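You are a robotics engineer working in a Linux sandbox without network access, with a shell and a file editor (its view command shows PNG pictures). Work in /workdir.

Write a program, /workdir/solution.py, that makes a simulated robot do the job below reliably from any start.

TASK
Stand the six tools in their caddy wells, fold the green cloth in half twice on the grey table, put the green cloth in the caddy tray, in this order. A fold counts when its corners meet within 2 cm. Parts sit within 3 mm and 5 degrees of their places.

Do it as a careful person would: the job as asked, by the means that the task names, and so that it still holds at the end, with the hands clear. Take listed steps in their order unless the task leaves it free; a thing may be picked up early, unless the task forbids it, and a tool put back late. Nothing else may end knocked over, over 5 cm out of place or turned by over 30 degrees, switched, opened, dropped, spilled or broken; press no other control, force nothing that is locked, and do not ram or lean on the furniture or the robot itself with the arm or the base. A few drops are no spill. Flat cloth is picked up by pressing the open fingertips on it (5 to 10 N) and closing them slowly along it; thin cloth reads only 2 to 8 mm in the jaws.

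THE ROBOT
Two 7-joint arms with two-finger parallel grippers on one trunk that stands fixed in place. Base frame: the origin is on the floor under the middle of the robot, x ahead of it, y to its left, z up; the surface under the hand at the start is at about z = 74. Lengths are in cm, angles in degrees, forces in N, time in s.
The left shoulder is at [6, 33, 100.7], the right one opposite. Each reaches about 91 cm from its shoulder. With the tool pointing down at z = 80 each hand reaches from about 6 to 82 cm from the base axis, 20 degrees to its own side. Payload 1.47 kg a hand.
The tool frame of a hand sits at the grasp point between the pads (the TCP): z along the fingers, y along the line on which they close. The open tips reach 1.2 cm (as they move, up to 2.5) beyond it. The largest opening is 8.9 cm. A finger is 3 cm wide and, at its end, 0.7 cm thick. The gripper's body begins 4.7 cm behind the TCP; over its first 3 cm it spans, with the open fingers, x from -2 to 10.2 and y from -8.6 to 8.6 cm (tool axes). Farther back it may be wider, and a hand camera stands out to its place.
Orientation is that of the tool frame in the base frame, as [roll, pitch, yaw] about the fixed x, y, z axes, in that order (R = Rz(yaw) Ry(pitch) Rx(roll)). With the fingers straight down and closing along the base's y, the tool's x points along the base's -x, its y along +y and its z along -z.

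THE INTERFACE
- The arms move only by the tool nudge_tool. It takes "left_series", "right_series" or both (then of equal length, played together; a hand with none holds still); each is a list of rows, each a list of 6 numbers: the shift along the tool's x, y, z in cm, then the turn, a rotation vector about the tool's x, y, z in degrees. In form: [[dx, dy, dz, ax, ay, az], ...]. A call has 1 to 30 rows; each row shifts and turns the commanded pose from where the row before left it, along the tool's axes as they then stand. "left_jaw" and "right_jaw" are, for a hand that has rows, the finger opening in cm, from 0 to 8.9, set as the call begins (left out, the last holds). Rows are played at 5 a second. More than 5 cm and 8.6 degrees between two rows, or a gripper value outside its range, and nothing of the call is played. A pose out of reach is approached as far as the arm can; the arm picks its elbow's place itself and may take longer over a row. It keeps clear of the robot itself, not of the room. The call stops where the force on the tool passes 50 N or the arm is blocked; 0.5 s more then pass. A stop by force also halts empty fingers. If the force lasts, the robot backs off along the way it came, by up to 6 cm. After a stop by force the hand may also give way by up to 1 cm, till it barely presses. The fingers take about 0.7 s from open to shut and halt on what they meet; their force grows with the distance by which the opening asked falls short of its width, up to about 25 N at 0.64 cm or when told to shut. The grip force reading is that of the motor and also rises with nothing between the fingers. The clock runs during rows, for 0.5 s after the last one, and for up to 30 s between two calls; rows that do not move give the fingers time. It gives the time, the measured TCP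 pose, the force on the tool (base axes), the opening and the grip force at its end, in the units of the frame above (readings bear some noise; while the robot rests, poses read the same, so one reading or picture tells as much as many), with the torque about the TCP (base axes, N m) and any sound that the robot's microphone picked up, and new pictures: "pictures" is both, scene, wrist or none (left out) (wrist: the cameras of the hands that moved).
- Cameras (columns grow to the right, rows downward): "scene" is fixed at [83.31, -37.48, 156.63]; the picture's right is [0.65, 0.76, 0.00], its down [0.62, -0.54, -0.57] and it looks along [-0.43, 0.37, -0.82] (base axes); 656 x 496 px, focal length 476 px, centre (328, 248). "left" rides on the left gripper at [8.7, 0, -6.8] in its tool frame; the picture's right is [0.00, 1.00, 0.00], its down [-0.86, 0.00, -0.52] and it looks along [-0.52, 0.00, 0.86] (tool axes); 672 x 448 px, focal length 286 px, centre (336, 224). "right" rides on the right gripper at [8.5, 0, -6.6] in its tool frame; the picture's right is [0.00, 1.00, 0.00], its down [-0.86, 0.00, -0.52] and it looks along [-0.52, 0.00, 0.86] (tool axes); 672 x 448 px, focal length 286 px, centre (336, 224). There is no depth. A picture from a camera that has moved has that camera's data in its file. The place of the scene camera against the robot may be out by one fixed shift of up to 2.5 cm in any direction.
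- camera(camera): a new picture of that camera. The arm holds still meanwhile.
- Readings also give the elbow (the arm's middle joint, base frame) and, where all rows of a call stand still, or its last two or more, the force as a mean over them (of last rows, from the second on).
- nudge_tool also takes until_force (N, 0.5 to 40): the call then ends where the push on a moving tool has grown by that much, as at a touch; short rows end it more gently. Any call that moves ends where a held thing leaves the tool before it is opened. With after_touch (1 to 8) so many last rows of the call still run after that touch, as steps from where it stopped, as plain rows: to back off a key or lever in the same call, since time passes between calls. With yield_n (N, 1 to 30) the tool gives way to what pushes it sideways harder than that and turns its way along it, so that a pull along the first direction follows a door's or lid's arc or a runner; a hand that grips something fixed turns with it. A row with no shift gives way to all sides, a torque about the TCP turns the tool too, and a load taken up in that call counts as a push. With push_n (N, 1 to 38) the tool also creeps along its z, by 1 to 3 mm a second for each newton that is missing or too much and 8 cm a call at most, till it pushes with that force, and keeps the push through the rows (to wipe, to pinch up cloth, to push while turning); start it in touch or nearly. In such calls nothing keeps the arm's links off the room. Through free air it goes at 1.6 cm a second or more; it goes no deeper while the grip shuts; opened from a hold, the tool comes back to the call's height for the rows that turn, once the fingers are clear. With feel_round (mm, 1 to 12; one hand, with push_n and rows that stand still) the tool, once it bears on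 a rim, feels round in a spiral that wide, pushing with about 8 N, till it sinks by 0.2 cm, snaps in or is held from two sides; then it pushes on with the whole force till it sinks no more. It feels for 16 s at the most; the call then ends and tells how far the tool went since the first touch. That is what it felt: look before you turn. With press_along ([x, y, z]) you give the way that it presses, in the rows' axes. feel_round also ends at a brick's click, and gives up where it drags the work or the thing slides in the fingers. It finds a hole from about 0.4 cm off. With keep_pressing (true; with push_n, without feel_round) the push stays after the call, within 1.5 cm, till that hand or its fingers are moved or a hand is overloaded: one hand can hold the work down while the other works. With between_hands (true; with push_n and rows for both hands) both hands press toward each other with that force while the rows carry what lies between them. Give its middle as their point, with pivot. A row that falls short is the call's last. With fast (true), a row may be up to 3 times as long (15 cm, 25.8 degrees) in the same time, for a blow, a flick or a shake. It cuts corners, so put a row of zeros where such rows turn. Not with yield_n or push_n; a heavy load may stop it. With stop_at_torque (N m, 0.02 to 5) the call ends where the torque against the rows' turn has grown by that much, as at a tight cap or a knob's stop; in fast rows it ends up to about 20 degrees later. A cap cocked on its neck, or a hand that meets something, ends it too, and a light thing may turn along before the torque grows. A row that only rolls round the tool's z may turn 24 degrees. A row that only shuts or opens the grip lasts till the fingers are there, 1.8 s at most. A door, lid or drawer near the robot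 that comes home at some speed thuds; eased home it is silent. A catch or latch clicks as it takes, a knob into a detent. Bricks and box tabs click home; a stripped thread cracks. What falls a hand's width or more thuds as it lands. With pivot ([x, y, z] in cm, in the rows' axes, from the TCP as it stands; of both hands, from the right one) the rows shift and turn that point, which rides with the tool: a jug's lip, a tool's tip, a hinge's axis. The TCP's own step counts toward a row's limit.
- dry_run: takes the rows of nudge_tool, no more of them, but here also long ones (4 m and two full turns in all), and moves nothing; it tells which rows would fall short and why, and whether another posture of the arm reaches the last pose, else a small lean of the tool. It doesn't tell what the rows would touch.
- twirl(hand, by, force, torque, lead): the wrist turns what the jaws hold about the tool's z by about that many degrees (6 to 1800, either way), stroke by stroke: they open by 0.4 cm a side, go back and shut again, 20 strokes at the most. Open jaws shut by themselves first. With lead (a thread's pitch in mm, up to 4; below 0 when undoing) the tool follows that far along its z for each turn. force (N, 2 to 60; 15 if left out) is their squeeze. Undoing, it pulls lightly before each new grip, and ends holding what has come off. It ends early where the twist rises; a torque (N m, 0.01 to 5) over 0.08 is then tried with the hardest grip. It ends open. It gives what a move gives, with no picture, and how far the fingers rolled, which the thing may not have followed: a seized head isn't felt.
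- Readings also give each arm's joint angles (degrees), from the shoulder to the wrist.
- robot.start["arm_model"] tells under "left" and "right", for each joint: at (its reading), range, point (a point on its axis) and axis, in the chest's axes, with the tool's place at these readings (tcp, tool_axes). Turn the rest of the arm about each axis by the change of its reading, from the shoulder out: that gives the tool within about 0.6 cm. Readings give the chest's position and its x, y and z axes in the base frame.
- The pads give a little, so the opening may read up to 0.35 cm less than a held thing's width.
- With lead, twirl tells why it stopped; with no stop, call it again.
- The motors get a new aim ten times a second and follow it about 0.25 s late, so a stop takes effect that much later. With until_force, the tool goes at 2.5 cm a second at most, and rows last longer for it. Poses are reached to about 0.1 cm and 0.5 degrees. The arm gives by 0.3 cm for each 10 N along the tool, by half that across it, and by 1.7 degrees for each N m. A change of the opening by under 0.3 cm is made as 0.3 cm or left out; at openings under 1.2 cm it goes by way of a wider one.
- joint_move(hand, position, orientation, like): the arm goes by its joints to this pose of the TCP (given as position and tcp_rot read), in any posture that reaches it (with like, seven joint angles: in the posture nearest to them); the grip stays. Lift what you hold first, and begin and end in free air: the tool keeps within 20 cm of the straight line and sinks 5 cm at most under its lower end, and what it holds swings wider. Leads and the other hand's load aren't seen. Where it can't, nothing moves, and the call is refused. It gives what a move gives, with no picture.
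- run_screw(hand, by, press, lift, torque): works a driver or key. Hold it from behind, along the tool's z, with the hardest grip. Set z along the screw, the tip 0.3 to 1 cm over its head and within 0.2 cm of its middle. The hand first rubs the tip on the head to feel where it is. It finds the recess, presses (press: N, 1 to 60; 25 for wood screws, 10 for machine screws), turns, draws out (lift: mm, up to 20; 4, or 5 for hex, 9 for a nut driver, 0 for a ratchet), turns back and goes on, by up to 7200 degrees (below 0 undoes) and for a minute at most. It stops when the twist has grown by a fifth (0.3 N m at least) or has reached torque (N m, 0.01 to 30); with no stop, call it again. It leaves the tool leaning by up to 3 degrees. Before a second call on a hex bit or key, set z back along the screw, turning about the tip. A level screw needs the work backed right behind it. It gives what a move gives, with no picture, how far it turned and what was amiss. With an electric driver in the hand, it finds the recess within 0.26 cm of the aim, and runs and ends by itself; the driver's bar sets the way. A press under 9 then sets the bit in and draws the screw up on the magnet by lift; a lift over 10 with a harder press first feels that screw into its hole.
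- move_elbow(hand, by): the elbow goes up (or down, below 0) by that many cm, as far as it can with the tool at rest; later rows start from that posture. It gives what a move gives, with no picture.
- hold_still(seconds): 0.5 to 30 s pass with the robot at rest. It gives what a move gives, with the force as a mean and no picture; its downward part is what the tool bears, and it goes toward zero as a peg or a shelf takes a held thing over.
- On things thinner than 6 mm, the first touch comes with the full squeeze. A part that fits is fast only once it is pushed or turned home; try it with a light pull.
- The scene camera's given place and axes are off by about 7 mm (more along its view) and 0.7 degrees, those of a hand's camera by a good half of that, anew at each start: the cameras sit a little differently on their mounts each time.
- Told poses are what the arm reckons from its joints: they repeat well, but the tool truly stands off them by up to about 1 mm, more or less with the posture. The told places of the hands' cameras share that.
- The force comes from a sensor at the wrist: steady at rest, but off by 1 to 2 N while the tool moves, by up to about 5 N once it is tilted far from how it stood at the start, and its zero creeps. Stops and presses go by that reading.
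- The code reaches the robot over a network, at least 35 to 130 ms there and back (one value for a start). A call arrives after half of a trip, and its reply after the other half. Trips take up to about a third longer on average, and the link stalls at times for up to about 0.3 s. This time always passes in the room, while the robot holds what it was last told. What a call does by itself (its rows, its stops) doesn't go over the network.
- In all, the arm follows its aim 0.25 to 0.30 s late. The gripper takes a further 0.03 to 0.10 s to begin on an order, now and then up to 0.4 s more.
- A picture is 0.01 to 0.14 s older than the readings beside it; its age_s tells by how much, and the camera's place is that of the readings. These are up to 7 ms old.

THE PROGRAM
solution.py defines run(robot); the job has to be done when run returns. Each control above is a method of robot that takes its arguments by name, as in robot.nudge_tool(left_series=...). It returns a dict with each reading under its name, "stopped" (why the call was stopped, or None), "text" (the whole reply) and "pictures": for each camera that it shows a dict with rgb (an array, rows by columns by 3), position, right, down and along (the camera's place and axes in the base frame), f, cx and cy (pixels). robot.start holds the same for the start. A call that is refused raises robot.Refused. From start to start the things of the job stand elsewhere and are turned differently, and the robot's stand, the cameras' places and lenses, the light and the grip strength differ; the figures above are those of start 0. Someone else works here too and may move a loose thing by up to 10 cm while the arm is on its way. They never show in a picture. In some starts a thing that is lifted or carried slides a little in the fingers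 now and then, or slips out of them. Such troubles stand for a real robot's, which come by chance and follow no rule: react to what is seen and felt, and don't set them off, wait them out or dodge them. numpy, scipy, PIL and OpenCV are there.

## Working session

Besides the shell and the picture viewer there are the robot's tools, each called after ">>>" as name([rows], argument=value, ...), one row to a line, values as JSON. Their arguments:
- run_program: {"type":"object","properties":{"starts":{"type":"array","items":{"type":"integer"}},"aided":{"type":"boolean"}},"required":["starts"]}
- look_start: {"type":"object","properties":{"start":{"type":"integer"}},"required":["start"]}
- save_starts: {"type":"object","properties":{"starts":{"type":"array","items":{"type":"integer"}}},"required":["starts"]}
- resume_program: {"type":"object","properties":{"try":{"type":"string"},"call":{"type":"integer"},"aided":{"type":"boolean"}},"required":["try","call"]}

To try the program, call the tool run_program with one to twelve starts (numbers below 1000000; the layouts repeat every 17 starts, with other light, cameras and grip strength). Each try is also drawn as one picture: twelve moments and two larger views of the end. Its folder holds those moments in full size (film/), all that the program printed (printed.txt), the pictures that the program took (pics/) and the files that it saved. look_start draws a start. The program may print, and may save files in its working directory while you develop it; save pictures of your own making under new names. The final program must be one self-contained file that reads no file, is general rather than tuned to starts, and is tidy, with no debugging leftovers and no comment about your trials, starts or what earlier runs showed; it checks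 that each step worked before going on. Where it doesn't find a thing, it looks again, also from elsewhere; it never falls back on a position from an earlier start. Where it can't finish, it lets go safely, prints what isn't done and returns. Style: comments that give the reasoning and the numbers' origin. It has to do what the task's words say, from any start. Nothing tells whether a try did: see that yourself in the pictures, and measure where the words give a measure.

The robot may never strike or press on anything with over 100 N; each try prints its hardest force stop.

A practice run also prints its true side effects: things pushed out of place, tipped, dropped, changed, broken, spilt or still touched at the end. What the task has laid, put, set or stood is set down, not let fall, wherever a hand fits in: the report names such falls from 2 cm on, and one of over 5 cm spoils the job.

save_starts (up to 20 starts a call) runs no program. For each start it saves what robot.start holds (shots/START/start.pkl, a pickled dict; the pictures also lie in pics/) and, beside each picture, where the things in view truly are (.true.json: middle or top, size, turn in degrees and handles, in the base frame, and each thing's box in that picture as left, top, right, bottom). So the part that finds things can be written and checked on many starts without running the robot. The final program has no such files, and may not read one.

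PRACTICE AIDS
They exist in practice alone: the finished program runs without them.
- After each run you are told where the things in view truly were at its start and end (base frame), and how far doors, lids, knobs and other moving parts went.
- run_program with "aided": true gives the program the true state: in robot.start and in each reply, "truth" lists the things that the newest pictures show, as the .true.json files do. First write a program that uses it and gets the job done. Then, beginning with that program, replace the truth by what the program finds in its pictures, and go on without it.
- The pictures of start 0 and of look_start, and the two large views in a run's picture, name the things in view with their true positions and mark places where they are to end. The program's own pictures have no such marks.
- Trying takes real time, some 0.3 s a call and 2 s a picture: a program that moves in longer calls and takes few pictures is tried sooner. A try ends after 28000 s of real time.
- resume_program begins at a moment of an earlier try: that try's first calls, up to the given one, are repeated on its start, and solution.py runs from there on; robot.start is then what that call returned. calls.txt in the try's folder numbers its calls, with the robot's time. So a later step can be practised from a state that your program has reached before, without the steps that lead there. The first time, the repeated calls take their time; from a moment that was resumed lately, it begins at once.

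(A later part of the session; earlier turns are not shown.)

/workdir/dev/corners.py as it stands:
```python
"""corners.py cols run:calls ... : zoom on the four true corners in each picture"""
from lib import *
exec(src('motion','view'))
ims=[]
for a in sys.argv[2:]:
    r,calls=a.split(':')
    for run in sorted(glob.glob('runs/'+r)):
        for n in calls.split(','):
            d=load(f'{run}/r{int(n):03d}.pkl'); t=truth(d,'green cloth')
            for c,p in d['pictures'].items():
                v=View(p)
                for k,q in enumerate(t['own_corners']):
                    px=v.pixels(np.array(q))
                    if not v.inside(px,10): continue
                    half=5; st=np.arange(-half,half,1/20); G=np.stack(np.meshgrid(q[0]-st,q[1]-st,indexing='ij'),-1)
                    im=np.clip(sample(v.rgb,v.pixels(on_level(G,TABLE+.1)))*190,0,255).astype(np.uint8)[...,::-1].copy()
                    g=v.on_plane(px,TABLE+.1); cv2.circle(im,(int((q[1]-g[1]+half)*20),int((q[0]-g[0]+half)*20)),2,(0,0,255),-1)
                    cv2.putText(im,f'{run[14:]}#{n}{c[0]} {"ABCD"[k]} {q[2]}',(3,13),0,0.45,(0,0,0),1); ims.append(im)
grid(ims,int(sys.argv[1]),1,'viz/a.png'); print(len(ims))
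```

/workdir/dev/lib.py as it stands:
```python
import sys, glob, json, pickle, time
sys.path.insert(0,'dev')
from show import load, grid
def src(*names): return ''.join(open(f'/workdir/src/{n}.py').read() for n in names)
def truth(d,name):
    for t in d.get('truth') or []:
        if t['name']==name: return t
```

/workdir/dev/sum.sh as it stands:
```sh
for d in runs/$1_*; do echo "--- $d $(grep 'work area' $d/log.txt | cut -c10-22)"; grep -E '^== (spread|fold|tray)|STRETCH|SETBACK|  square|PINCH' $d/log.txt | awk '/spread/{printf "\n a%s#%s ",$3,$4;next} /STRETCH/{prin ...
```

```bash
cd /workdir; bash dev/sum.sh 013 | grep -v '^$'
```

```text
--- runs/013_start0  28.5 -14
 a259#9 lA3.1/72°L0 rC2.5/77°L0 (37 w1) 
 a424#26 lA5.1/5°L0 rB2.8/86°L0 (28 w1) 
 a894#45 lD2.1/88°L0 rC2.3/80°L0 (28 w-1) 
 a949#64 
   square [-88.    31.41  30.77   1.05] in [[-0.3, -0.1, 0.0], [-0.7, -0.4, 0.0], [-0.9, 0.1, 0.6], [0.8, 0.1, 0.1]] lD15.2/0°L0 rC15.3/7°L0 
 == fold1 [ 31.73  16.03   0.41 501.89] MEET [0.3, 0.3, 31.7, 31.7, 31.7, 31.7] 77 rD17.5/27°L0 
 == fold2 [ 21.78  15.26   4.28 273.97] MEET [2.5, 7.2, 8.4, 8.7, 8.8, 11.9] 89 
--- runs/013_start1  26 -22.00522
 a185#9 lA2.6/27°L8 rC3.8/11°L0 (23 w1) 
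 a856#23 lA2.8/68°L0 rB2.4/87°L0 SB:stopped in row 5 (right hand): 
 a662#40 lB2.4/89°L0 rC2.6/89°L0 (26 w-1) 
 a943#59 
   square [-84.5   31.23  31.28   2.25] in [[-0.3, 0.1, 0.0], [0.6, 1.2, 0.5], [-0.4, -0.7, 0.6], [0.1, 0.9, 0.9]] lA3.7/16°L0 rD2.1/89°L0 SB:the fingers missed the cloth 
 a954#74 
   square [-84.    31.45  30.92   1.1 ] in [[-0.3, 1.0, 0.0], [-0.0, -0.1, 0.0], [-0.8, -0.0, 0.4], [0.3, 0.2, 0.7]] lA14.4/5°L0 rD15.2/2°L0 
 == fold1 [ 31.85  16.19   0.73 499.16] MEET [0.5, 1.2, 30.9, 31.3, 31.6, 32.0] 87 rB17.1/27°L0 
 == fold2 [ 22.94  16.36   4.11 307.56] MEET [4.0, 8.9, 11.9, 11.9, 14.9, 15.1] 99 
--- runs/013_start11  26 -14
 a192#9 lA3.0/66°L0 rC4.0/12°L0 (33 w1) 
 a587#23 lB2.4/84°L0 rC2.2/88°L0 SB:the fingers missed the cloth 
 a603#38 lB2.7/86°L0 rC2.8/88°L0 (26 w-1) 
 a917#57 
   square [-87.    31.    30.7    1.44] in [[-0.8, -0.0, 0.0], [0.5, 0.2, 0.0], [-0.1, -0.7, 1.5], [0.4, 1.7, 0.0]] lB15.1/2°L0 rD13.6/3°L0 
 == fold1 [ 31.3   16.43   0.7  503.38] MEET [0.7, 2.9, 30.9, 31.1, 31.4, 31.6] 70 rD16.0/19°L0 
 == fold2 [ 22.37  17.9    4.63 318.7 ] MEET [4.4, 11.3, 12.2, 13.3, 16.3, 17.8] 82 
--- runs/013_start13  26 -18.39566
 a233#9 lA4.6/86°L0 rC2.7/66°L0 (29 w1) 
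 a500#23 lD5.8/76°L0 rB2.6/68°L0 (25 w1) 
 a410#42 lD2.0/11°L4 rB6.6/9°L0 (27 w1) 
 a529#56 lD2.2/90°L0 rC2.4/87°L0 (25 w-1) 
 a924#75 
   square [-88.5   31.21  30.61   2.01] in [[-0.6, 0.5, 0.0], [0.2, -0.1, 0.0], [-0.2, 0.5, 1.7], [1.8, -0.4, 0.3]] lA2.6/85°L0 rB2.6/88°L0 (28 w1) 
 a950#94 
   square [-89.    31.68  30.46   1.1 ] in [[-0.5, -0.2, 0.0], [2.1, -0.3, 0.0], [-0.5, 0.6, 1.0], [-0.2, 0.2, 0.3]] lD15.1/4°L0 rC14.8/5°L0 
 == fold1 [ 31.89  16.68   0.81 523.2 ] MEET [1.8, 2.4, 31.0, 31.2, 31.5, 31.9] 107 rD16.6/21°L0 
 == fold2 [ 22.57  18.26   4.51 325.43] MEET [2.1, 11.3, 12.5, 14.2, 16.1, 16.2] 119 
--- runs/013_start2  26 -14
 a239#9 lA2.9/71°L0 rC2.9/74°L0 (34 w1) 
 a447#24 lB2.4/90°L0 rC4.1/88°L0 (25 w1) 
 a661#43 lA2.5/89°L0 rB2.1/17°L0 (23 w1) 
 a869#57 lD2.5/88°L0 rC2.4/84°L0 (27 w-1) 
 a904#76 lD2.6/88°L0 rA2.8/69°L0 (43 w1) 
 a244#91 rA8.0/88°L0 
--- runs/013_start4  28.0 -25.051
 a206#9 lB3.7/23°L0 rC3.5/13°L0 (23 w1) 
 a756#23 lB4.0/54°L24 rC2.8/87°L0 (25 w-1) 
 a951#37 
   square [-86.5   31.34  31.09   1.47] in [[-0.1, -0.7, 0.0], [0.8, -0.1, 0.0], [-0.9, -0.0, 0.6], [-0.2, 1.3, 0.4]] lA4.1/71°L6 rD2.7/88°L0 (43 w1) 
 a232#52 lC2.8/66°L0 rB2.1/83°L0 (23 w1) 
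 a486#66 lA4.4/10°L24 rC3.3/90°L0 (37 w1) 
 a459#80 lA3.8/74°L0 rB2.5/88°L0 (24 w1) 
--- runs/013_start6  28.0 -14
 a228#9 lA2.9/73°L0 rC2.6/69°L0 (37 w1) 
 a499#26 lB1.5/57°L6 rC4.6/85°L0 (24 w1) 
 a718#45 lA2.5/89°L0 rB3.2/88°L0 (26 w1) 
 a901#59 lD2.2/89°L0 rC2.2/84°L0 (29 w-1) 
 a943#78 
   square [-87.5   31.25  30.81   0.81] in [[0.1, -0.2, 1.1], [-0.8, 0.8, 0.0], [0.5, 0.7, 1.5], [0.7, -0.3, 0.1]] lA15.5/3°L0 rC14.6/2°L0 
 == fold1 [ 31.58  15.91   0.73 500.26] MEET [1.7, 2.1, 30.6, 31.2, 31.2, 31.7] 96 rA16.7/28°L0 
 == fold2 [ 22.23  17.92   5.38 302.68] MEET [3.1, 9.9, 10.6, 13.8, 16.6, 19.1] 108 
--- runs/013_start9  26 -23.22959
 a223#9 lA2.9/71°L0 rC2.7/68°L0 (27 w1) 
 a536#23 lB4.2/56°L18 rC4.2/84°L0 (22 w-1) 
 a937#37 
   square [-89.    31.18  30.84   1.38] in [[-0.4, -0.1, 0.0], [0.8, -0.2, 0.0], [0.9, -0.4, 0.0], [2.2, 1.6, 0.0]] lB2.3/87°L0 rA2.9/73°L0 (28 w1) SB:stopped in row 8 (left hand):  
 a290#56 lC3.0/67°L2 rD0.9/87°L0 (26 w1) 
 a345#70 lC5.3/81°L22 rA2.6/85°L0 (30 w1) 
 a494#84 lD3.4/68°L18 rA4.4/89°L0 (23 w1) 
```

```bash
cd /workdir && python3 dev/top.py 6 013_start0:26,45,64,77,89 013_start1:23,40,59,74,87,99 013_start11:23,57,70,82 013_start13:75,94,107 013_start2:43,57,76,91 013_start6:78,96 013_start4:23,37,52 013_start9:23,37,56
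```

```text
30
```

View /workdir/viz/a.png

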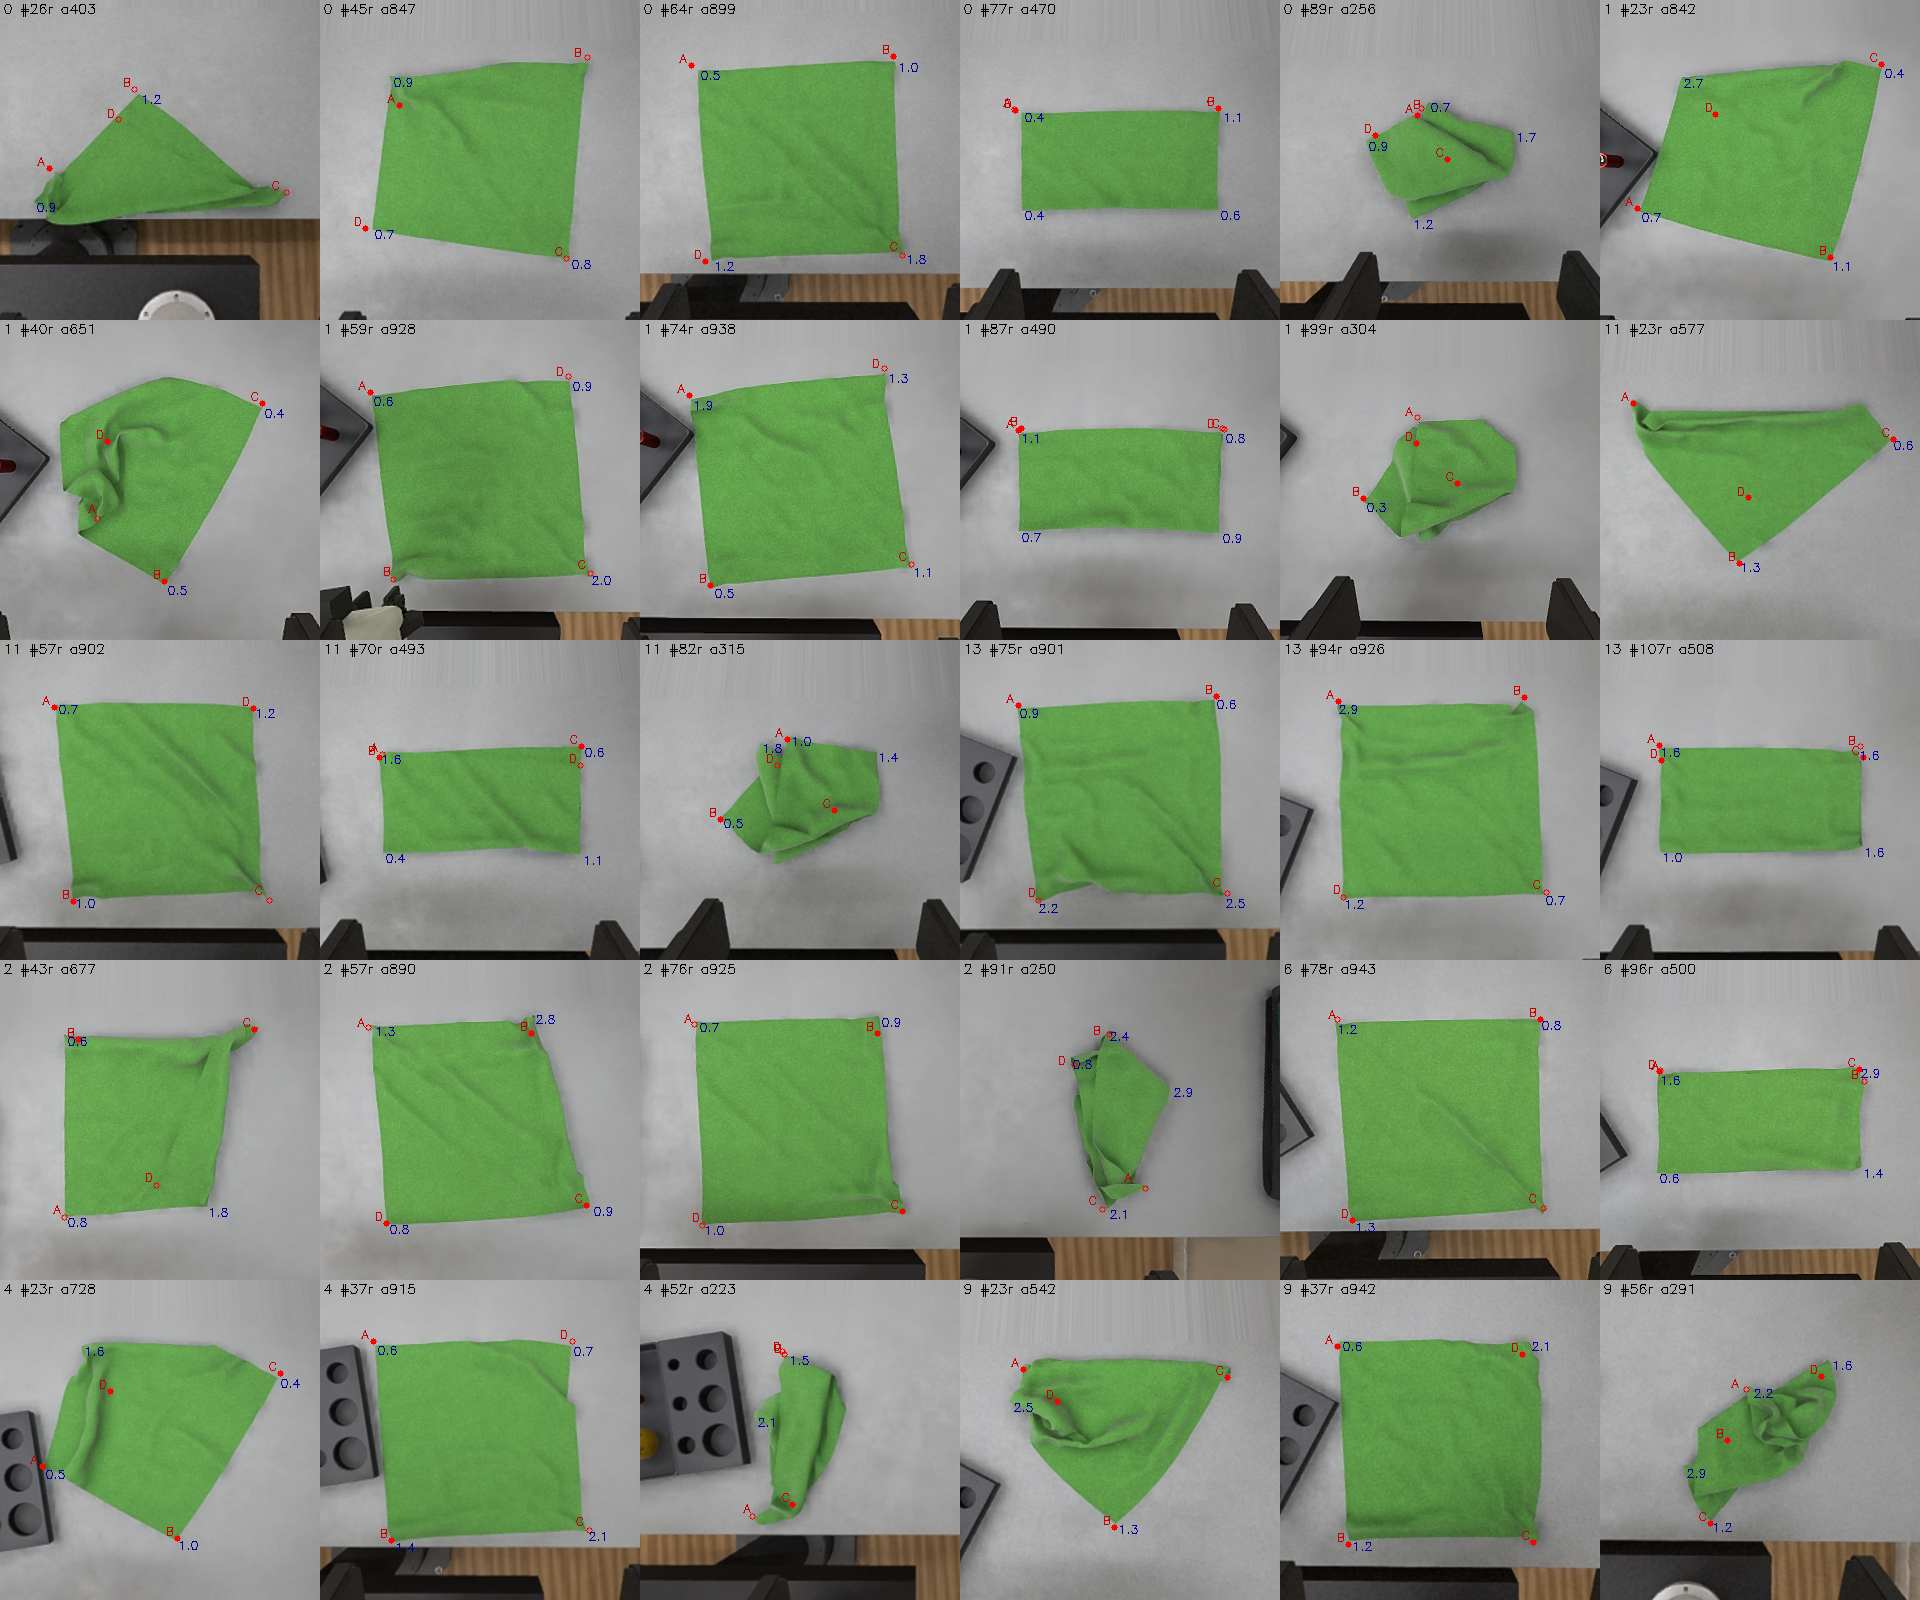

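```bash
cd /workdir && cat dev/p6.py | cut -c1-220; sed -n '/== fold1/,$p' runs/013_start0/log.txt | cut -c1-200; grep -B4 -A1 'SETBACK' runs/013_start1/log.txt runs/013_start9/log.txt runs/013_start11/log.txt | cut -c18-420
```

```text
TABLE = 74.0
TOOLS = ['putty pot', 'lens fluid bottle', 'air blower', 'red lens brush', 'screen spray', 'swab tube']
def aimed(hand, target, z, yaw, tilt=0.0, off=14.0):
    """tips at height z, target seen `off` degrees from the tool's axis"""
    back = towards(yaw)   # from the camera toward the fingers
    p = pose((0, 0), z, yaw, -tilt * back)
    for _ in range(2):
        R = axes(p); cam = R @ [8.6, 0, -6.7 - TIP]; ray = R @ [-np.sin(np.radians(off)), 0, np.cos(np.radians(off))]
        p[:2] = np.array(target[:2]) - cam[:2] - ray[:2] * (target[2] - z - cam[2]) / ray[2]
    return p
def run(robot):
    R = Logged(robot); A = Arms(R)
    T = {t['name']: t for t in robot.start['truth']}
    cad = T['cleaning caddy']; c = np.array(cad['centre'][:2]); w = across(towards(cad['yaw']))
    print(c, cad['yaw'])
    A.move(right=pose((35, -45), 105, -180), left=aimed('left', (42, 7, 76), 108, 180, 14), look=True)
    block = np.r_[c + 9.5 * w, 76.4]
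    arm = heading(c - SHOULDER['left'][:2])
    for k, z in ((70, 92), (180, 97), (290, 92)):
        A.move(left=aimed('left', block, z, arm + k), look=True)
    A.move(left=aimed('left', np.r_[c - 5 * w, 78], 95, arm + 200, 0, 20), look=True)
    A.move(left=aimed('left', np.r_[c - 5 * w, 78], 95, arm + 110, 0, 20), look=True)
    for n in TOOLS:
        t = R.truth(n) or T[n]
        A.move(left=pose(t['centre'], 87.5, arm + 110), look=True)
    A.move(left=pose((30, 45), 105, 120))
    arm = heading(c - SHOULDER['right'][:2])
    for k, z in ((70, 92), (180, 97), (290, 92)):
        A.move(right=aimed('right', block, z, arm - k), look=True)
== fold1 [ 31.73  16.03   0.41 501.89] MEET [0.3, 0.3, 31.7, 31.7, 31.7, 31.7] 77
  #78 nudge w696 t234.1 right_jaw=3.0  | r [43.97, -28.41, 85.05, -180.0, 0.2, 0.2] 7 F[0.1, -0.2, -0.3] g2.99 0.1 j7 -16.6
      cloth [[51.8, -12.8, 74.4], [51.9, -44.5, 74.4], [51.9, -44.5, 74.1], [51.7, -12.8, 74.1]] 0.49 75.1
  same right 1.0
  PINCH r D 17.5 closing off diag 27 lean 0
  #79 nudge w701 t238.3 until_force=4 right_jaw=3.0  | r [43.87, -28.52, 76.54, -180.0, -0.2, -0.2] 6 F[0.0, -0.1, -0.3] g2.99 0.1 j7 -13.7
  #80 nudge w708 t240.4 until_force=3 TOUCH | r [43.93, -28.42, 74.19, -180.0, 0.1, 0.2] 7 F[0.2, 0.2, 0.6] g2.99 0.1 j7 -19.0
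  #81 nudge w712 t241.5 push_n=6  | r [43.96, -28.42, 74.14, -180.0, 0.0, 0.2] 2 F[-2.8, -0.7, 9.8] g2.99 0.6 j7 -19.1
  #82 nudge w718 t242.8 push_n=6 right_jaw=0.0  | r [43.94, -28.45, 74.12, -180.0, 0.1, 0.1] 1 F[0.4, -0.8, 4.7] g0.2 24.9 j7 -19.1
  #83 nudge w724 t243.8   | r [43.92, -28.42, 75.35, -180.0, 0.0, 0.2] 2 F[0.0, -0.2, -0.6] g0.2 24.9 j7 -15.9
  #84 nudge w738 t246.5   | r [43.78, -28.44, 91.46, -180.0, 0.0, 0.2] 10 F[0.2, -0.1, -0.8] g0.2 25.0 j7 -15.9
  #85 nudge w746 t248.6   | r [43.92, -18.93, 91.48, -179.9, 0.1, 0.0] 7 F[0.2, -0.2, -0.7] g0.2 24.8 j7 -4.4
  #86 nudge w766 t252.4   | r [43.82, -41.54, 74.85, -180.08, 0.13, 19.7] 16 F[0.3, 0.0, -0.4] g0.2 24.7 j7 -26.9
  #87 nudge w771 t253.5 right_jaw=1.5  | r [43.83, -41.52, 74.85, -180.08, 0.13, 19.7] 1 F[0.1, -0.1, -0.4] g1.51 0.1 j7 -26.8
  #88 nudge w775 t255.2   | r [43.88, -45.19, 78.89, -180.08, 0.13, 19.6] 5 F[0.2, 0.2, -0.4] g1.51 0.1 j7 -32.7
  #89 nudge w778 t257.7 right_jaw=8.9  | r [37.91, -34.63, 97.98, -179.77, 17.8, 0.27] 9 F[0.1, -0.1, -0.3] g8.87 0.0 j7 -43.9
      cloth [[49.9, -28.2, 74.1], [50.6, -29.3, 76.2], [43.0, -33.0, 74.1], [46.8, -21.7, 74.1]] 0.27 78.3
== fold2 [ 21.78  15.26   4.28 273.97] MEET [2.5, 7.2, 8.4, 8.7, 8.8, 11.9] 89
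og.txt-  #32 nudge w238 t101.1 push_n=9  | r [32.92, -42.84, 74.1, -150.7, -0.01, 0.22] 2 F[-2.5, 0.4, 10.4] g3.24 1.6 j7 -50.1
og.txt-  #33 nudge w246 t103.3 push_n=9 right_jaw=0.0  | r [32.94, -42.77, 74.13, -150.8, -0.01, 0.22] 1 F[0.8, 1.8, 3.8] g0.07 22.6 j7 -49.9
og.txt-  #34 nudge w249 t104.4   | r [32.83, -42.74, 75.18, -150.9, -0.15, 0.26] 2 F[0.4, 1.5, 0.1] g0.07 22.8 j7 -49.7
og.txt-  #35 nudge w258 t106.2  stopped in row 5 (right hand): the held thing left the tool; the commanded pose is now the | l [39.93, -16.58, 87.21, 138.3, 0.28, 0.02] 17 F[0.0, -0.5, -0.2] g0.29 9.3 j7 20.7 | r [33.92, -41.06, 87.28, -151.4, -0.08, -0.27] 17 F[0.0, 0.0, 0.1] g0.0 19.0 j7 -45.6
og.txt:SETBACK stopped in row 5 (right hand): the held thing left the tool; the commanded pose is now the measured one
og.txt-  #36 nudge w268 t108.4   | l [40.0, -25.0, 75.93, 138.4, -0.01, 0.14] 8 F[-0.1, -0.3, -0.1] g0.29 9.7 j7 25.5

og.txt-  #67 nudge w520 t187.9 until_force=3 TOUCH | r [52.88, -45.87, 74.16, -223.0, 0.0, -0.14] 7 F[-0.1, -0.1, 1.0] g3.2 0.1 j7 22.4
og.txt-  #68 nudge w523 t189.0 push_n=9  | r [53.04, -45.91, 74.1, -223.0, 0.22, -0.2] 2 F[-2.2, 0.6, 9.4] g3.24 0.5 j7 22.3
og.txt-  #69 nudge w530 t190.8 push_n=9 right_jaw=0.0  | r [53.15, -45.92, 74.06, -223.0, 0.29, -0.27] 1 F[-0.6, 0.5, 9.0] g0.0 18.6 j7 22.3
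og.txt-  #70 nudge w535 t191.9   | r [52.89, -45.89, 75.02, -223.0, -0.06, -0.21] 2 F[0.1, -0.1, -0.2] g0.0 18.6 j7 22.8
og.txt:SETBACK the fingers missed the cloth
og.txt-  #71 nudge w538 t193.1 left_jaw=3.0  | l [50.0, -19.44, 74.98, 123.4, 0.25, -0.2] 1 F[-0.3, -0.4, 0.2] g2.99 0.0 j7 -3.3

og.txt-      > left hand out of reach, approached as far as the arm can: row 6 (row 6: the arm would meet the other arm; short by 0.6 cm and 1.0 degrees)
og.txt-  #50 nudge w476 t160.5 until_force=2 TOUCH | r [49.09, -35.3, 89.75, -299.0, -0.05, -0.09] 30 F[-1.8, 1.0, -0.2] g0.25 23.7 j7 118.0
og.txt-STRETCH 27.52147755344068 0.08 0.25 1
og.txt-  #51 nudge w485 t162.8  stopped in row 8 (left hand): the held thing left the tool; the commanded pose is now the  | l [25.48, -22.34, 99.06, 89.8, 0.1, -0.3] 14 F[0.1, -0.3, -0.3] g0.0 18.7 j7 -9.3 | r [35.38, -44.56, 99.39, -311.6, -0.15, 0.13] 14 F[-0.1, -0.1, -0.2] g0.25 24.1 j7 124.9
og.txt:SETBACK stopped in row 8 (left hand): the held thing left the tool; the commanded pose is now the measured one
og.txt-  #52 nudge w498 t165.6   | r [40.02, -44.54, 75.94, -311.5, -0.07, 0.07] 11 F[-0.2, -0.2, 0.3] g0.25 24.1 j7 111.7

log.txt-  #31 nudge w237 t96.7 until_force=3 TOUCH | l [38.6, -29.06, 74.19, 174.6, -0.01, -0.1] 7 F[-0.1, 0.1, 0.2] g3.19 0.1 j7 57.7
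log.txt-  #32 nudge w241 t97.7 push_n=9  | l [38.66, -29.17, 74.12, 174.6, 0.27, -0.33] 2 F[-1.4, 1.6, 8.3] g3.23 1.0 j7 57.7
log.txt-  #33 nudge w246 t99.5 push_n=9 left_jaw=0.0  | l [38.75, -29.26, 74.08, 174.8, 0.14, -0.62] 1 F[0.6, 0.5, 8.6] g0.0 22.7 j7 57.8
log.txt-  #34 nudge w249 t100.5   | l [38.6, -28.99, 74.6, 174.8, 0.02, 0.2] 2 F[-0.2, 0.1, -0.2] g0.0 22.6 j7 58.0
log.txt:SETBACK the fingers missed the cloth
log.txt-  #35 nudge w252 t101.6 right_jaw=3.0  | r [55.8, -50.48, 75.19, -273.6, 0.49, -0.23] 1 F[-0.2, 0.1, -0.6] g3.0 0.0 j7 108.1
```

```bash
cd /workdir && tail -42 runs/007_start1/log.txt | cut -c1-210
```

```text
  #1 nudge w5 t138.7 left_jaw=3.0 right_jaw=3.0  | l [43.98, -26.18, 75.45, 89.42, 1.28, -1.51] 19 F[0.1, -0.2, 0.1] g2.95 0.0 j7 -26.4 | r [43.67, -54.2, 75.54, -271.0, 0.21, 0.3] 19 F[0.1, 0.1, 0.2] g3.02 0.1
      cloth [[29.0, -54.9, 75.6], [58.8, -56.2, 74.1], [59.3, -25.6, 74.1], [29.2, -24.7, 75.3]] 0.97 75.6
  #2 nudge w10 t140.5 until_force=3 TOUCH | l [44.0, -26.33, 74.17, 88.91, 0.87, -1.32] 5 F[0.3, -0.3, 0.0] g2.95 0.1 j7 -27.2 | r [43.56, -54.38, 74.15, -270.9, -0.1, -0.2] 5 F[-0.1, 0.1, 1.7] g3.02 0.1 j7 74.
  #3 nudge w13 t141.6 push_n=6  | l [44.06, -26.42, 74.07, 88.91, 0.97, -1.52] 2 F[-0.3, 1.3, 6.3] g2.99 0.2 j7 -27.2 | r [43.57, -54.38, 74.12, -270.9, -0.0, -0.3] 2 F[-1.0, 0.5, 7.4] g3.02 0.5 j7 74.9
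  #4 nudge w37 t147.2 push_n=6 left_jaw=0.0 right_jaw=0.0  | l [44.13, -26.5, 74.06, 88.82, 1.06, -1.82] 1 F[-0.9, 0.8, 7.1] g0.25 9.0 j7 -27.3 | r [43.62, -54.38, 74.11, -270.9, 0.2, -0.2] 1 F[0.0, 0.4, 6.0] g
  #5 nudge w41 t148.2   | l [44.01, -26.3, 74.82, 88.81, 0.87, -1.52] 2 F[0.0, -0.5, -0.2] g0.25 8.8 j7 -27.3 | r [43.48, -54.29, 75.23, -270.9, -0.0, 0.0] 2 F[-0.2, 0.1, -0.1] g0.29 3.9 j7 72.7
  #6 nudge w46 t149.1 left_jaw=0.0 right_jaw=0.0  | l [44.0, -26.31, 74.92, 88.81, 0.87, -1.52] 1 F[-0.1, -0.3, -0.2] g0.25 8.9 j7 -27.3 | r [43.49, -54.31, 75.22, -270.9, -0.0, 0.0] 1 F[-0.2, 0.0, 0.0] g0.29 3
      cloth [[30.2, -54.9, 75.5], [57.3, -56.3, 74.1], [58.3, -25.4, 74.1], [30.3, -24.8, 75.3]] 0.89 76.4
  #7 nudge w61 t152.2   | l [52.48, -27.31, 91.51, 89.02, 11.13, -14.19] 12 F[-0.2, -0.4, -0.4] g0.25 9.0 j7 -32.2 | r [52.12, -55.21, 91.49, -270.9, -0.0, 0.0] 12 F[-0.2, 0.0, 0.1] g0.29 3.1 j7 70.7
  #8 nudge w65 t153.1   | l [52.46, -27.32, 91.49, 89.02, 11.13, -14.19] 1 F[-0.1, -0.4, -0.3] g0.25 9.4 j7 -32.2 | r [52.1, -55.2, 91.49, -270.9, -0.0, 0.0] 1 F[-0.1, 0.2, 0.1] g0.29 4.0 j7 70.6
      cloth [[50.5, -56.1, 77.9], [51.7, -57.0, 77.7], [54.5, -26.2, 77.4], [51.0, -26.1, 77.9]] 0.09 92.7
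  #9 nudge w84 t156.8   | l [31.68, -27.03, 75.72, 88.72, 19.89, -0.55] 16 F[0.1, -0.3, -0.1] g0.25 9.2 j7 3.1 | r [30.42, -54.81, 75.26, -270.86, 19.89, -0.5] 16 F[0.2, 0.2, 0.3] g0.29 3.5 j7 -14.1
      > left hand out of reach, approached as far as the arm can: row 15 (row 15: the arm would meet the other arm; short by 1.0 cm and 0.0 degrees)
      cloth [[44.3, -57.0, 74.1], [44.4, -57.2, 74.2], [45.7, -26.1, 74.1], [45.3, -26.0, 74.1]] 0.49 76.9
  #10 nudge w90 t157.9 left_jaw=1.5 right_jaw=1.5  | l [31.65, -27.05, 75.72, 88.62, 19.89, -0.58] 1 F[0.0, -0.6, -0.2] g1.44 0.1 j7 3.1 | r [30.44, -54.8, 75.25, -270.77, 19.8, -0.47] 1 F[0.1, 0.1, 0.2] g1.48 
      cloth [[44.3, -57.0, 74.1], [44.4, -57.2, 74.2], [45.7, -26.1, 74.1], [45.3, -26.0, 74.1]] 0.49 76.2
  #11 nudge w95 t159.8   | l [31.65, -27.06, 75.72, 88.62, 19.89, -0.58] 6 F[-0.1, -0.4, -0.2] g1.44 0.1 j7 3.1 | r [29.29, -54.8, 75.09, -270.92, 20.1, -0.22] 6 F[0.1, 0.0, 0.0] g1.48 0.1 j7 -9.7
      > left hand out of reach, approached as far as the arm can: row 1 (row 1: the arm would meet the other arm; short by 1.4 cm and 0.0 degrees)
  #12 nudge w103 t163.8 left_jaw=8.9 right_jaw=8.9  | l [32.04, 0.02, 101.95, 59.9, -0.37, -0.25] 17 F[0.1, -0.3, -0.4] g8.89 0.2 j7 -70.1 | r [36.02, -40.92, 97.97, -179.95, 19.9, -0.27] 17 F[0.0, 0.2, 0.4] g8
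      cloth [[44.3, -57.0, 74.1], [44.4, -57.2, 74.2], [45.7, -26.1, 74.1], [45.3, -26.0, 74.1]] 0.5 75.7
  #13 nudge w106 t166.1 right_jaw=3.0  | r [37.38, -41.29, 75.43, -182.4, 0.1, 0.1] 8 F[-0.1, -0.1, 0.3] g2.95 0.1 j7 -12.5
      cloth [[44.3, -57.0, 74.1], [44.4, -57.2, 74.2], [45.7, -26.1, 74.1], [45.3, -26.0, 74.1]] 0.5 75.7
  #14 nudge w110 t167.8 until_force=3 TOUCH | r [37.39, -41.27, 74.21, -181.9, 0.1, 0.1] 5 F[-0.3, 0.3, 0.9] g2.95 0.1 j7 -13.1
  #15 nudge w114 t168.9 push_n=6  | r [37.39, -41.28, 74.16, -181.9, 0.3, -0.01] 2 F[-0.3, 1.1, 7.1] g2.95 0.2 j7 -13.2
  #16 nudge w123 t170.4 push_n=6 right_jaw=0.0  | r [37.48, -41.32, 74.22, -182.2, 0.39, -0.22] 1 F[0.2, -1.0, 6.2] g0.5 23.1 j7 -12.3
  #17 nudge w132 t171.4   | r [37.32, -41.26, 75.26, -182.3, 0.1, -0.0] 2 F[0.0, -0.1, 0.0] g0.47 23.0 j7 -12.5
  #18 nudge w141 t172.3 right_jaw=0.0  | r [37.32, -41.26, 75.26, -181.8, 0.1, -0.0] 1 F[0.2, 0.1, 0.0] g0.47 22.9 j7 -13.0
      cloth [[44.2, -55.7, 74.1], [44.3, -55.9, 74.2], [45.5, -27.0, 74.1], [45.2, -26.8, 74.1]] 0.46 77.3
  #19 nudge w172 t175.6   | r [37.85, -28.83, 91.49, -181.8, 0.1, 0.1] 13 F[0.1, 0.0, -0.1] g0.47 22.4 j7 3.8
  #20 nudge w179 t176.5   | r [37.85, -28.85, 91.49, -181.8, 0.1, -0.0] 1 F[0.2, 0.0, -0.1] g0.47 23.0 j7 3.8
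      cloth [[44.4, -29.1, 76.8], [44.2, -29.7, 76.9], [45.5, -25.8, 77.2], [44.2, -29.0, 76.2]] 0.09 92.8
  #21 nudge w214 t180.4   | r [36.86, -51.3, 74.77, -182.13, 0.53, 19.79] 16 F[0.0, 0.2, 0.5] g0.47 23.0 j7 -59.0
      cloth [[44.2, -36.7, 74.8], [44.4, -37.3, 74.2], [44.7, -36.7, 75.0], [44.2, -36.3, 75.0]] 0.26 76.6
  #22 nudge w222 t181.5 right_jaw=1.5  | r [36.84, -51.24, 74.77, -182.02, 0.6, 19.99] 1 F[0.1, 0.2, 0.2] g1.48 0.1 j7 -59.3
      cloth [[44.2, -36.7, 74.7], [44.4, -37.3, 74.1], [44.8, -36.6, 74.9], [44.2, -36.3, 74.9]] 0.26 76.3
  #23 nudge w226 t183.2   | r [36.83, -55.28, 78.78, -182.1, 0.73, 19.99] 5 F[0.1, 0.1, 0.3] g1.48 0.0 j7 -58.4
  #24 nudge w228 t185.4 right_jaw=8.9  | r [35.1, -43.35, 97.98, -179.88, 20.1, 0.14] 8 F[-0.1, -0.1, 0.3] g8.89 0.0 j7 -27.7
      cloth [[44.2, -36.7, 74.7], [44.4, -37.3, 74.1], [44.7, -36.7, 75.0], [44.2, -36.3, 74.9]] 0.27 76.1
```

```bash
cd /workdir && for s in 0 1 6 11 13; do sed -n '/== fold1/,$p' runs/013_start$s/log.txt | grep -A1 'jaw=0.0' | grep -o ' g0[.0-9]* ' | tr '\n' ' '; echo; done; sed -n '/== spread 951/,/#38/p' runs/013_start4/log.txt | cut -c1-170;  sed -n '/== spread 904/,/#77/p' runs/013_start2/log.txt | cut -c1-170; sed -n '/== spread 937/,/#50/p' runs/013_start9/log.txt | cut -c1-250 | grep -v -E '#4[0-7]'; grep calibrated runs/013_start{4,9}/log.txt
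```

```text
 g0.2   g0.2  
 g0.25   g0.25  
 g0.22   g0.22  
 g0.19   g0.19  
 g0.24   g0.24  
== spread 951 37
  square [-86.5   31.34  31.09   1.47] in [[-0.1, -0.7, 0.0], [0.8, -0.1, 0.0], [-0.9, -0.0, 0.6], [-0.2, 1.3, 0.4]]
  pair [ 55.33 -19.13] [ 25.86 -52.78] [44.73 -0.55 -0.    0.59  2.13  0.    0.4 ]
  pair [ 55.33 -19.13] [ 45.24 -51.13] [33.55 -0.55 -0.    0.59  6.48  0.    0.53]
  pair [ 55.33 -19.13] [ 55.3  -50.34] [31.21 -0.55 -0.    0.59  0.74  0.78  5.14]
  pair [ 23.97 -22.02] [ 55.33 -19.13] [31.49 -0.   -0.07  1.43  0.59  0.88  4.21]
  pair [ 23.97 -22.02] [ 25.86 -52.78] [30.81 -0.   -0.    1.43  2.13  0.91  1.79]
  pair [ 23.97 -22.02] [ 45.24 -51.13] [36.05 -0.   -0.    1.43  6.48  0.   -0.75]
  pair [ 23.97 -22.02] [ 55.3  -50.34] [42.23 -0.   -0.    1.43  0.74  0.    1.51]
  #38 nudge w317 t125.6 left_jaw=3.2 right_jaw=3.2  | l [52.68, -22.55, 85.02, 66.91, -0.93, -7.0] 14 F[-0.1, 0.2, 0.3] g3.28 0.2 j7 -59.8 | r [53.75, -48.37, 85.04, -231
== spread 904 76
  pair [ 53.53 -10.83] [ 24.51 -43.17] [43.46 -0.   -0.    0.71  3.35  0.   -0.03]
  pair [ 53.53 -10.83] [ 28.3 -42.2] [40.26 -0.   -0.    0.71  9.29  0.   -0.03]
  pair [ 53.53 -10.83] [ 54.56 -38.93] [28.12 -0.   -0.    0.71  0.93  0.09  2.85]
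  pair [ 22.24 -11.83] [ 53.53 -10.83] [31.31 -0.   -0.09  0.94  0.71  0.98  4.87]
  pair [ 22.24 -11.83] [ 24.51 -43.17] [31.42 -0.   -0.    0.94  3.35  0.96  1.63]
  pair [ 22.24 -11.83] [ 28.3 -42.2] [30.96 -0.   -0.    0.94  9.29  0.02 -1.25]
  pair [ 22.24 -11.83] [ 54.56 -38.93] [42.18 -0.   -0.    0.94  0.93  0.    1.81]
  pair [ 24.51 -43.17] [ 54.56 -38.93] [30.36 -1.35 -0.    3.35  0.93  0.57 -0.02]
  pair [ 28.3 -42.2] [ 54.56 -38.93] [26.47 -1.12 -0.    9.29  0.93  0.   -2.07]
  #77 nudge w721 t236.3 left_jaw=3.2 right_jaw=3.2  | l [24.13, -13.66, 85.09, 138.6, -0.12, -0.29] 11 F[-0.4, -0.2, -0.4] g2.99 0.1 j7 30.6 | r [51.51, -12.75, 85.03, -1
== spread 937 37
  square [-89.    31.18  30.84   1.38] in [[-0.4, -0.1, 0.0], [0.8, -0.2, 0.0], [0.9, -0.4, 0.0], [2.2, 1.6, 0.0]]
  pair [ 53.56 -18.13] [ 22.55 -49.11] [43.84 -0.   -0.    0.61  4.92  0.    0.07]
  pair [ 53.56 -18.13] [ 50.19 -49.16] [31.22 -0.   -0.    0.61  6.34  0.08  1.32]
  pair [ 53.56 -18.13] [ 53.67 -47.49] [29.36 -0.   -0.    0.61  2.09  0.41  2.93]
  pair [ 22.33 -19.77] [ 53.56 -18.13] [31.27 -0.   -0.07  1.16  0.61  0.92  4.61]
  pair [ 22.33 -19.77] [ 22.55 -49.11] [29.34 -0.   -0.    1.16  4.92  0.38 -0.64]
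  pair [ 22.33 -19.77] [ 50.19 -49.16] [40.5  -0.   -0.    1.16  6.34  0.   -0.48]
  pair [ 22.33 -19.77] [ 53.67 -47.49] [41.84 -0.   -0.    1.16  2.09  0.    0.43]
  #38 nudge w357 t126.2 left_jaw=3.2 right_jaw=3.2  | l [27.31, -10.44, 92.49, 129.3, -0.2, 0.09] 20 F[-0.1, 0.1, 0.0] g3.0 0.0 j7 15.3 | r [46.81, -24.04, 94.56, -265.28, 4.82, -0.1] 20 F[-0.1, -0.2, 0.2] g3.16 0.1 j7 74.0
      > left hand out of reach, approached as far as the arm can: row 13 (row 13: the arm would meet the other arm; short by 1.3 cm and 2.0 degrees)
      cloth [[53.5, -18.0, 74.1], [22.6, -19.8, 74.1], [22.9, -48.7, 74.1], [52.3, -46.9, 74.1]] 0.93 75.3
  same left 0.9652777777777778
  same right 0.9930795847750865
  PINCH l B 2.3 closing off diag 87 lean 0
  PINCH r A 2.9 closing off diag 73 lean 0
  #39 nudge w367 t134.7 until_force=4 left_jaw=3.2 right_jaw=3.2  | l [24.54, -21.11, 76.44, 146.8, 0.2, -0.25] 13 F[-0.1, -0.4, -0.3] g3.0 0.1 j7 51.8 | r [51.48, -20.06, 76.47, -297.1, 0.18, 0.13] 13 F[-0.2, 0.1, 0.1] g3.16 0.1 j7 100.3
  #48 nudge w440 t151.8   | l [24.44, -21.13, 74.87, 146.9, -0.03, 0.14] 2 F[0.6, -0.3, -0.5] g0.11 24.0 j7 52.2
  #49 nudge w457 t154.7   | l [24.68, -21.26, 89.01, 140.5, 0.09, -0.2] 23 F[-0.1, -0.5, -0.1] g0.08 24.6 j7 40.9 | r [49.06, -23.58, 89.82, -299.0, -0.05, -0.09] 23 F[-0.4, 0.0, -0.3] g0.25 23.7 j7 132.2
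      > left hand out of reach, approached as far as the arm can: row 6 (row 6: the arm would meet the other arm; short by 0.6 cm and 1.0 degrees)
  #50 nudge w476 t160.5 until_force=2 TOUCH | r [49.09, -35.3, 89.75, -299.0, -0.05, -0.09] 30 F[-1.8, 1.0, -0.2] g0.25 23.7 j7 118.0
runs/013_start4/log.txt:calibrated right [ 42.37  -3.32 189.05] [-0.06  0.02 -0.95 -0.14  0.04 -0.21] 0.7002314814814815 24.0 13.0
runs/013_start9/log.txt:calibrated right [ 41.82   0.11 152.11] [-0.25  0.34  0.25 -0.47  0.12 -0.31] 0.7311557788944724 19.0 19.0
```

```bash
cd /workdir && python3 dev/corners.py 8 013_start6:79,97 013_start11:58,71,24 013_start13:95,108 013_start1:60 013_start9:38
```

```text
45
```

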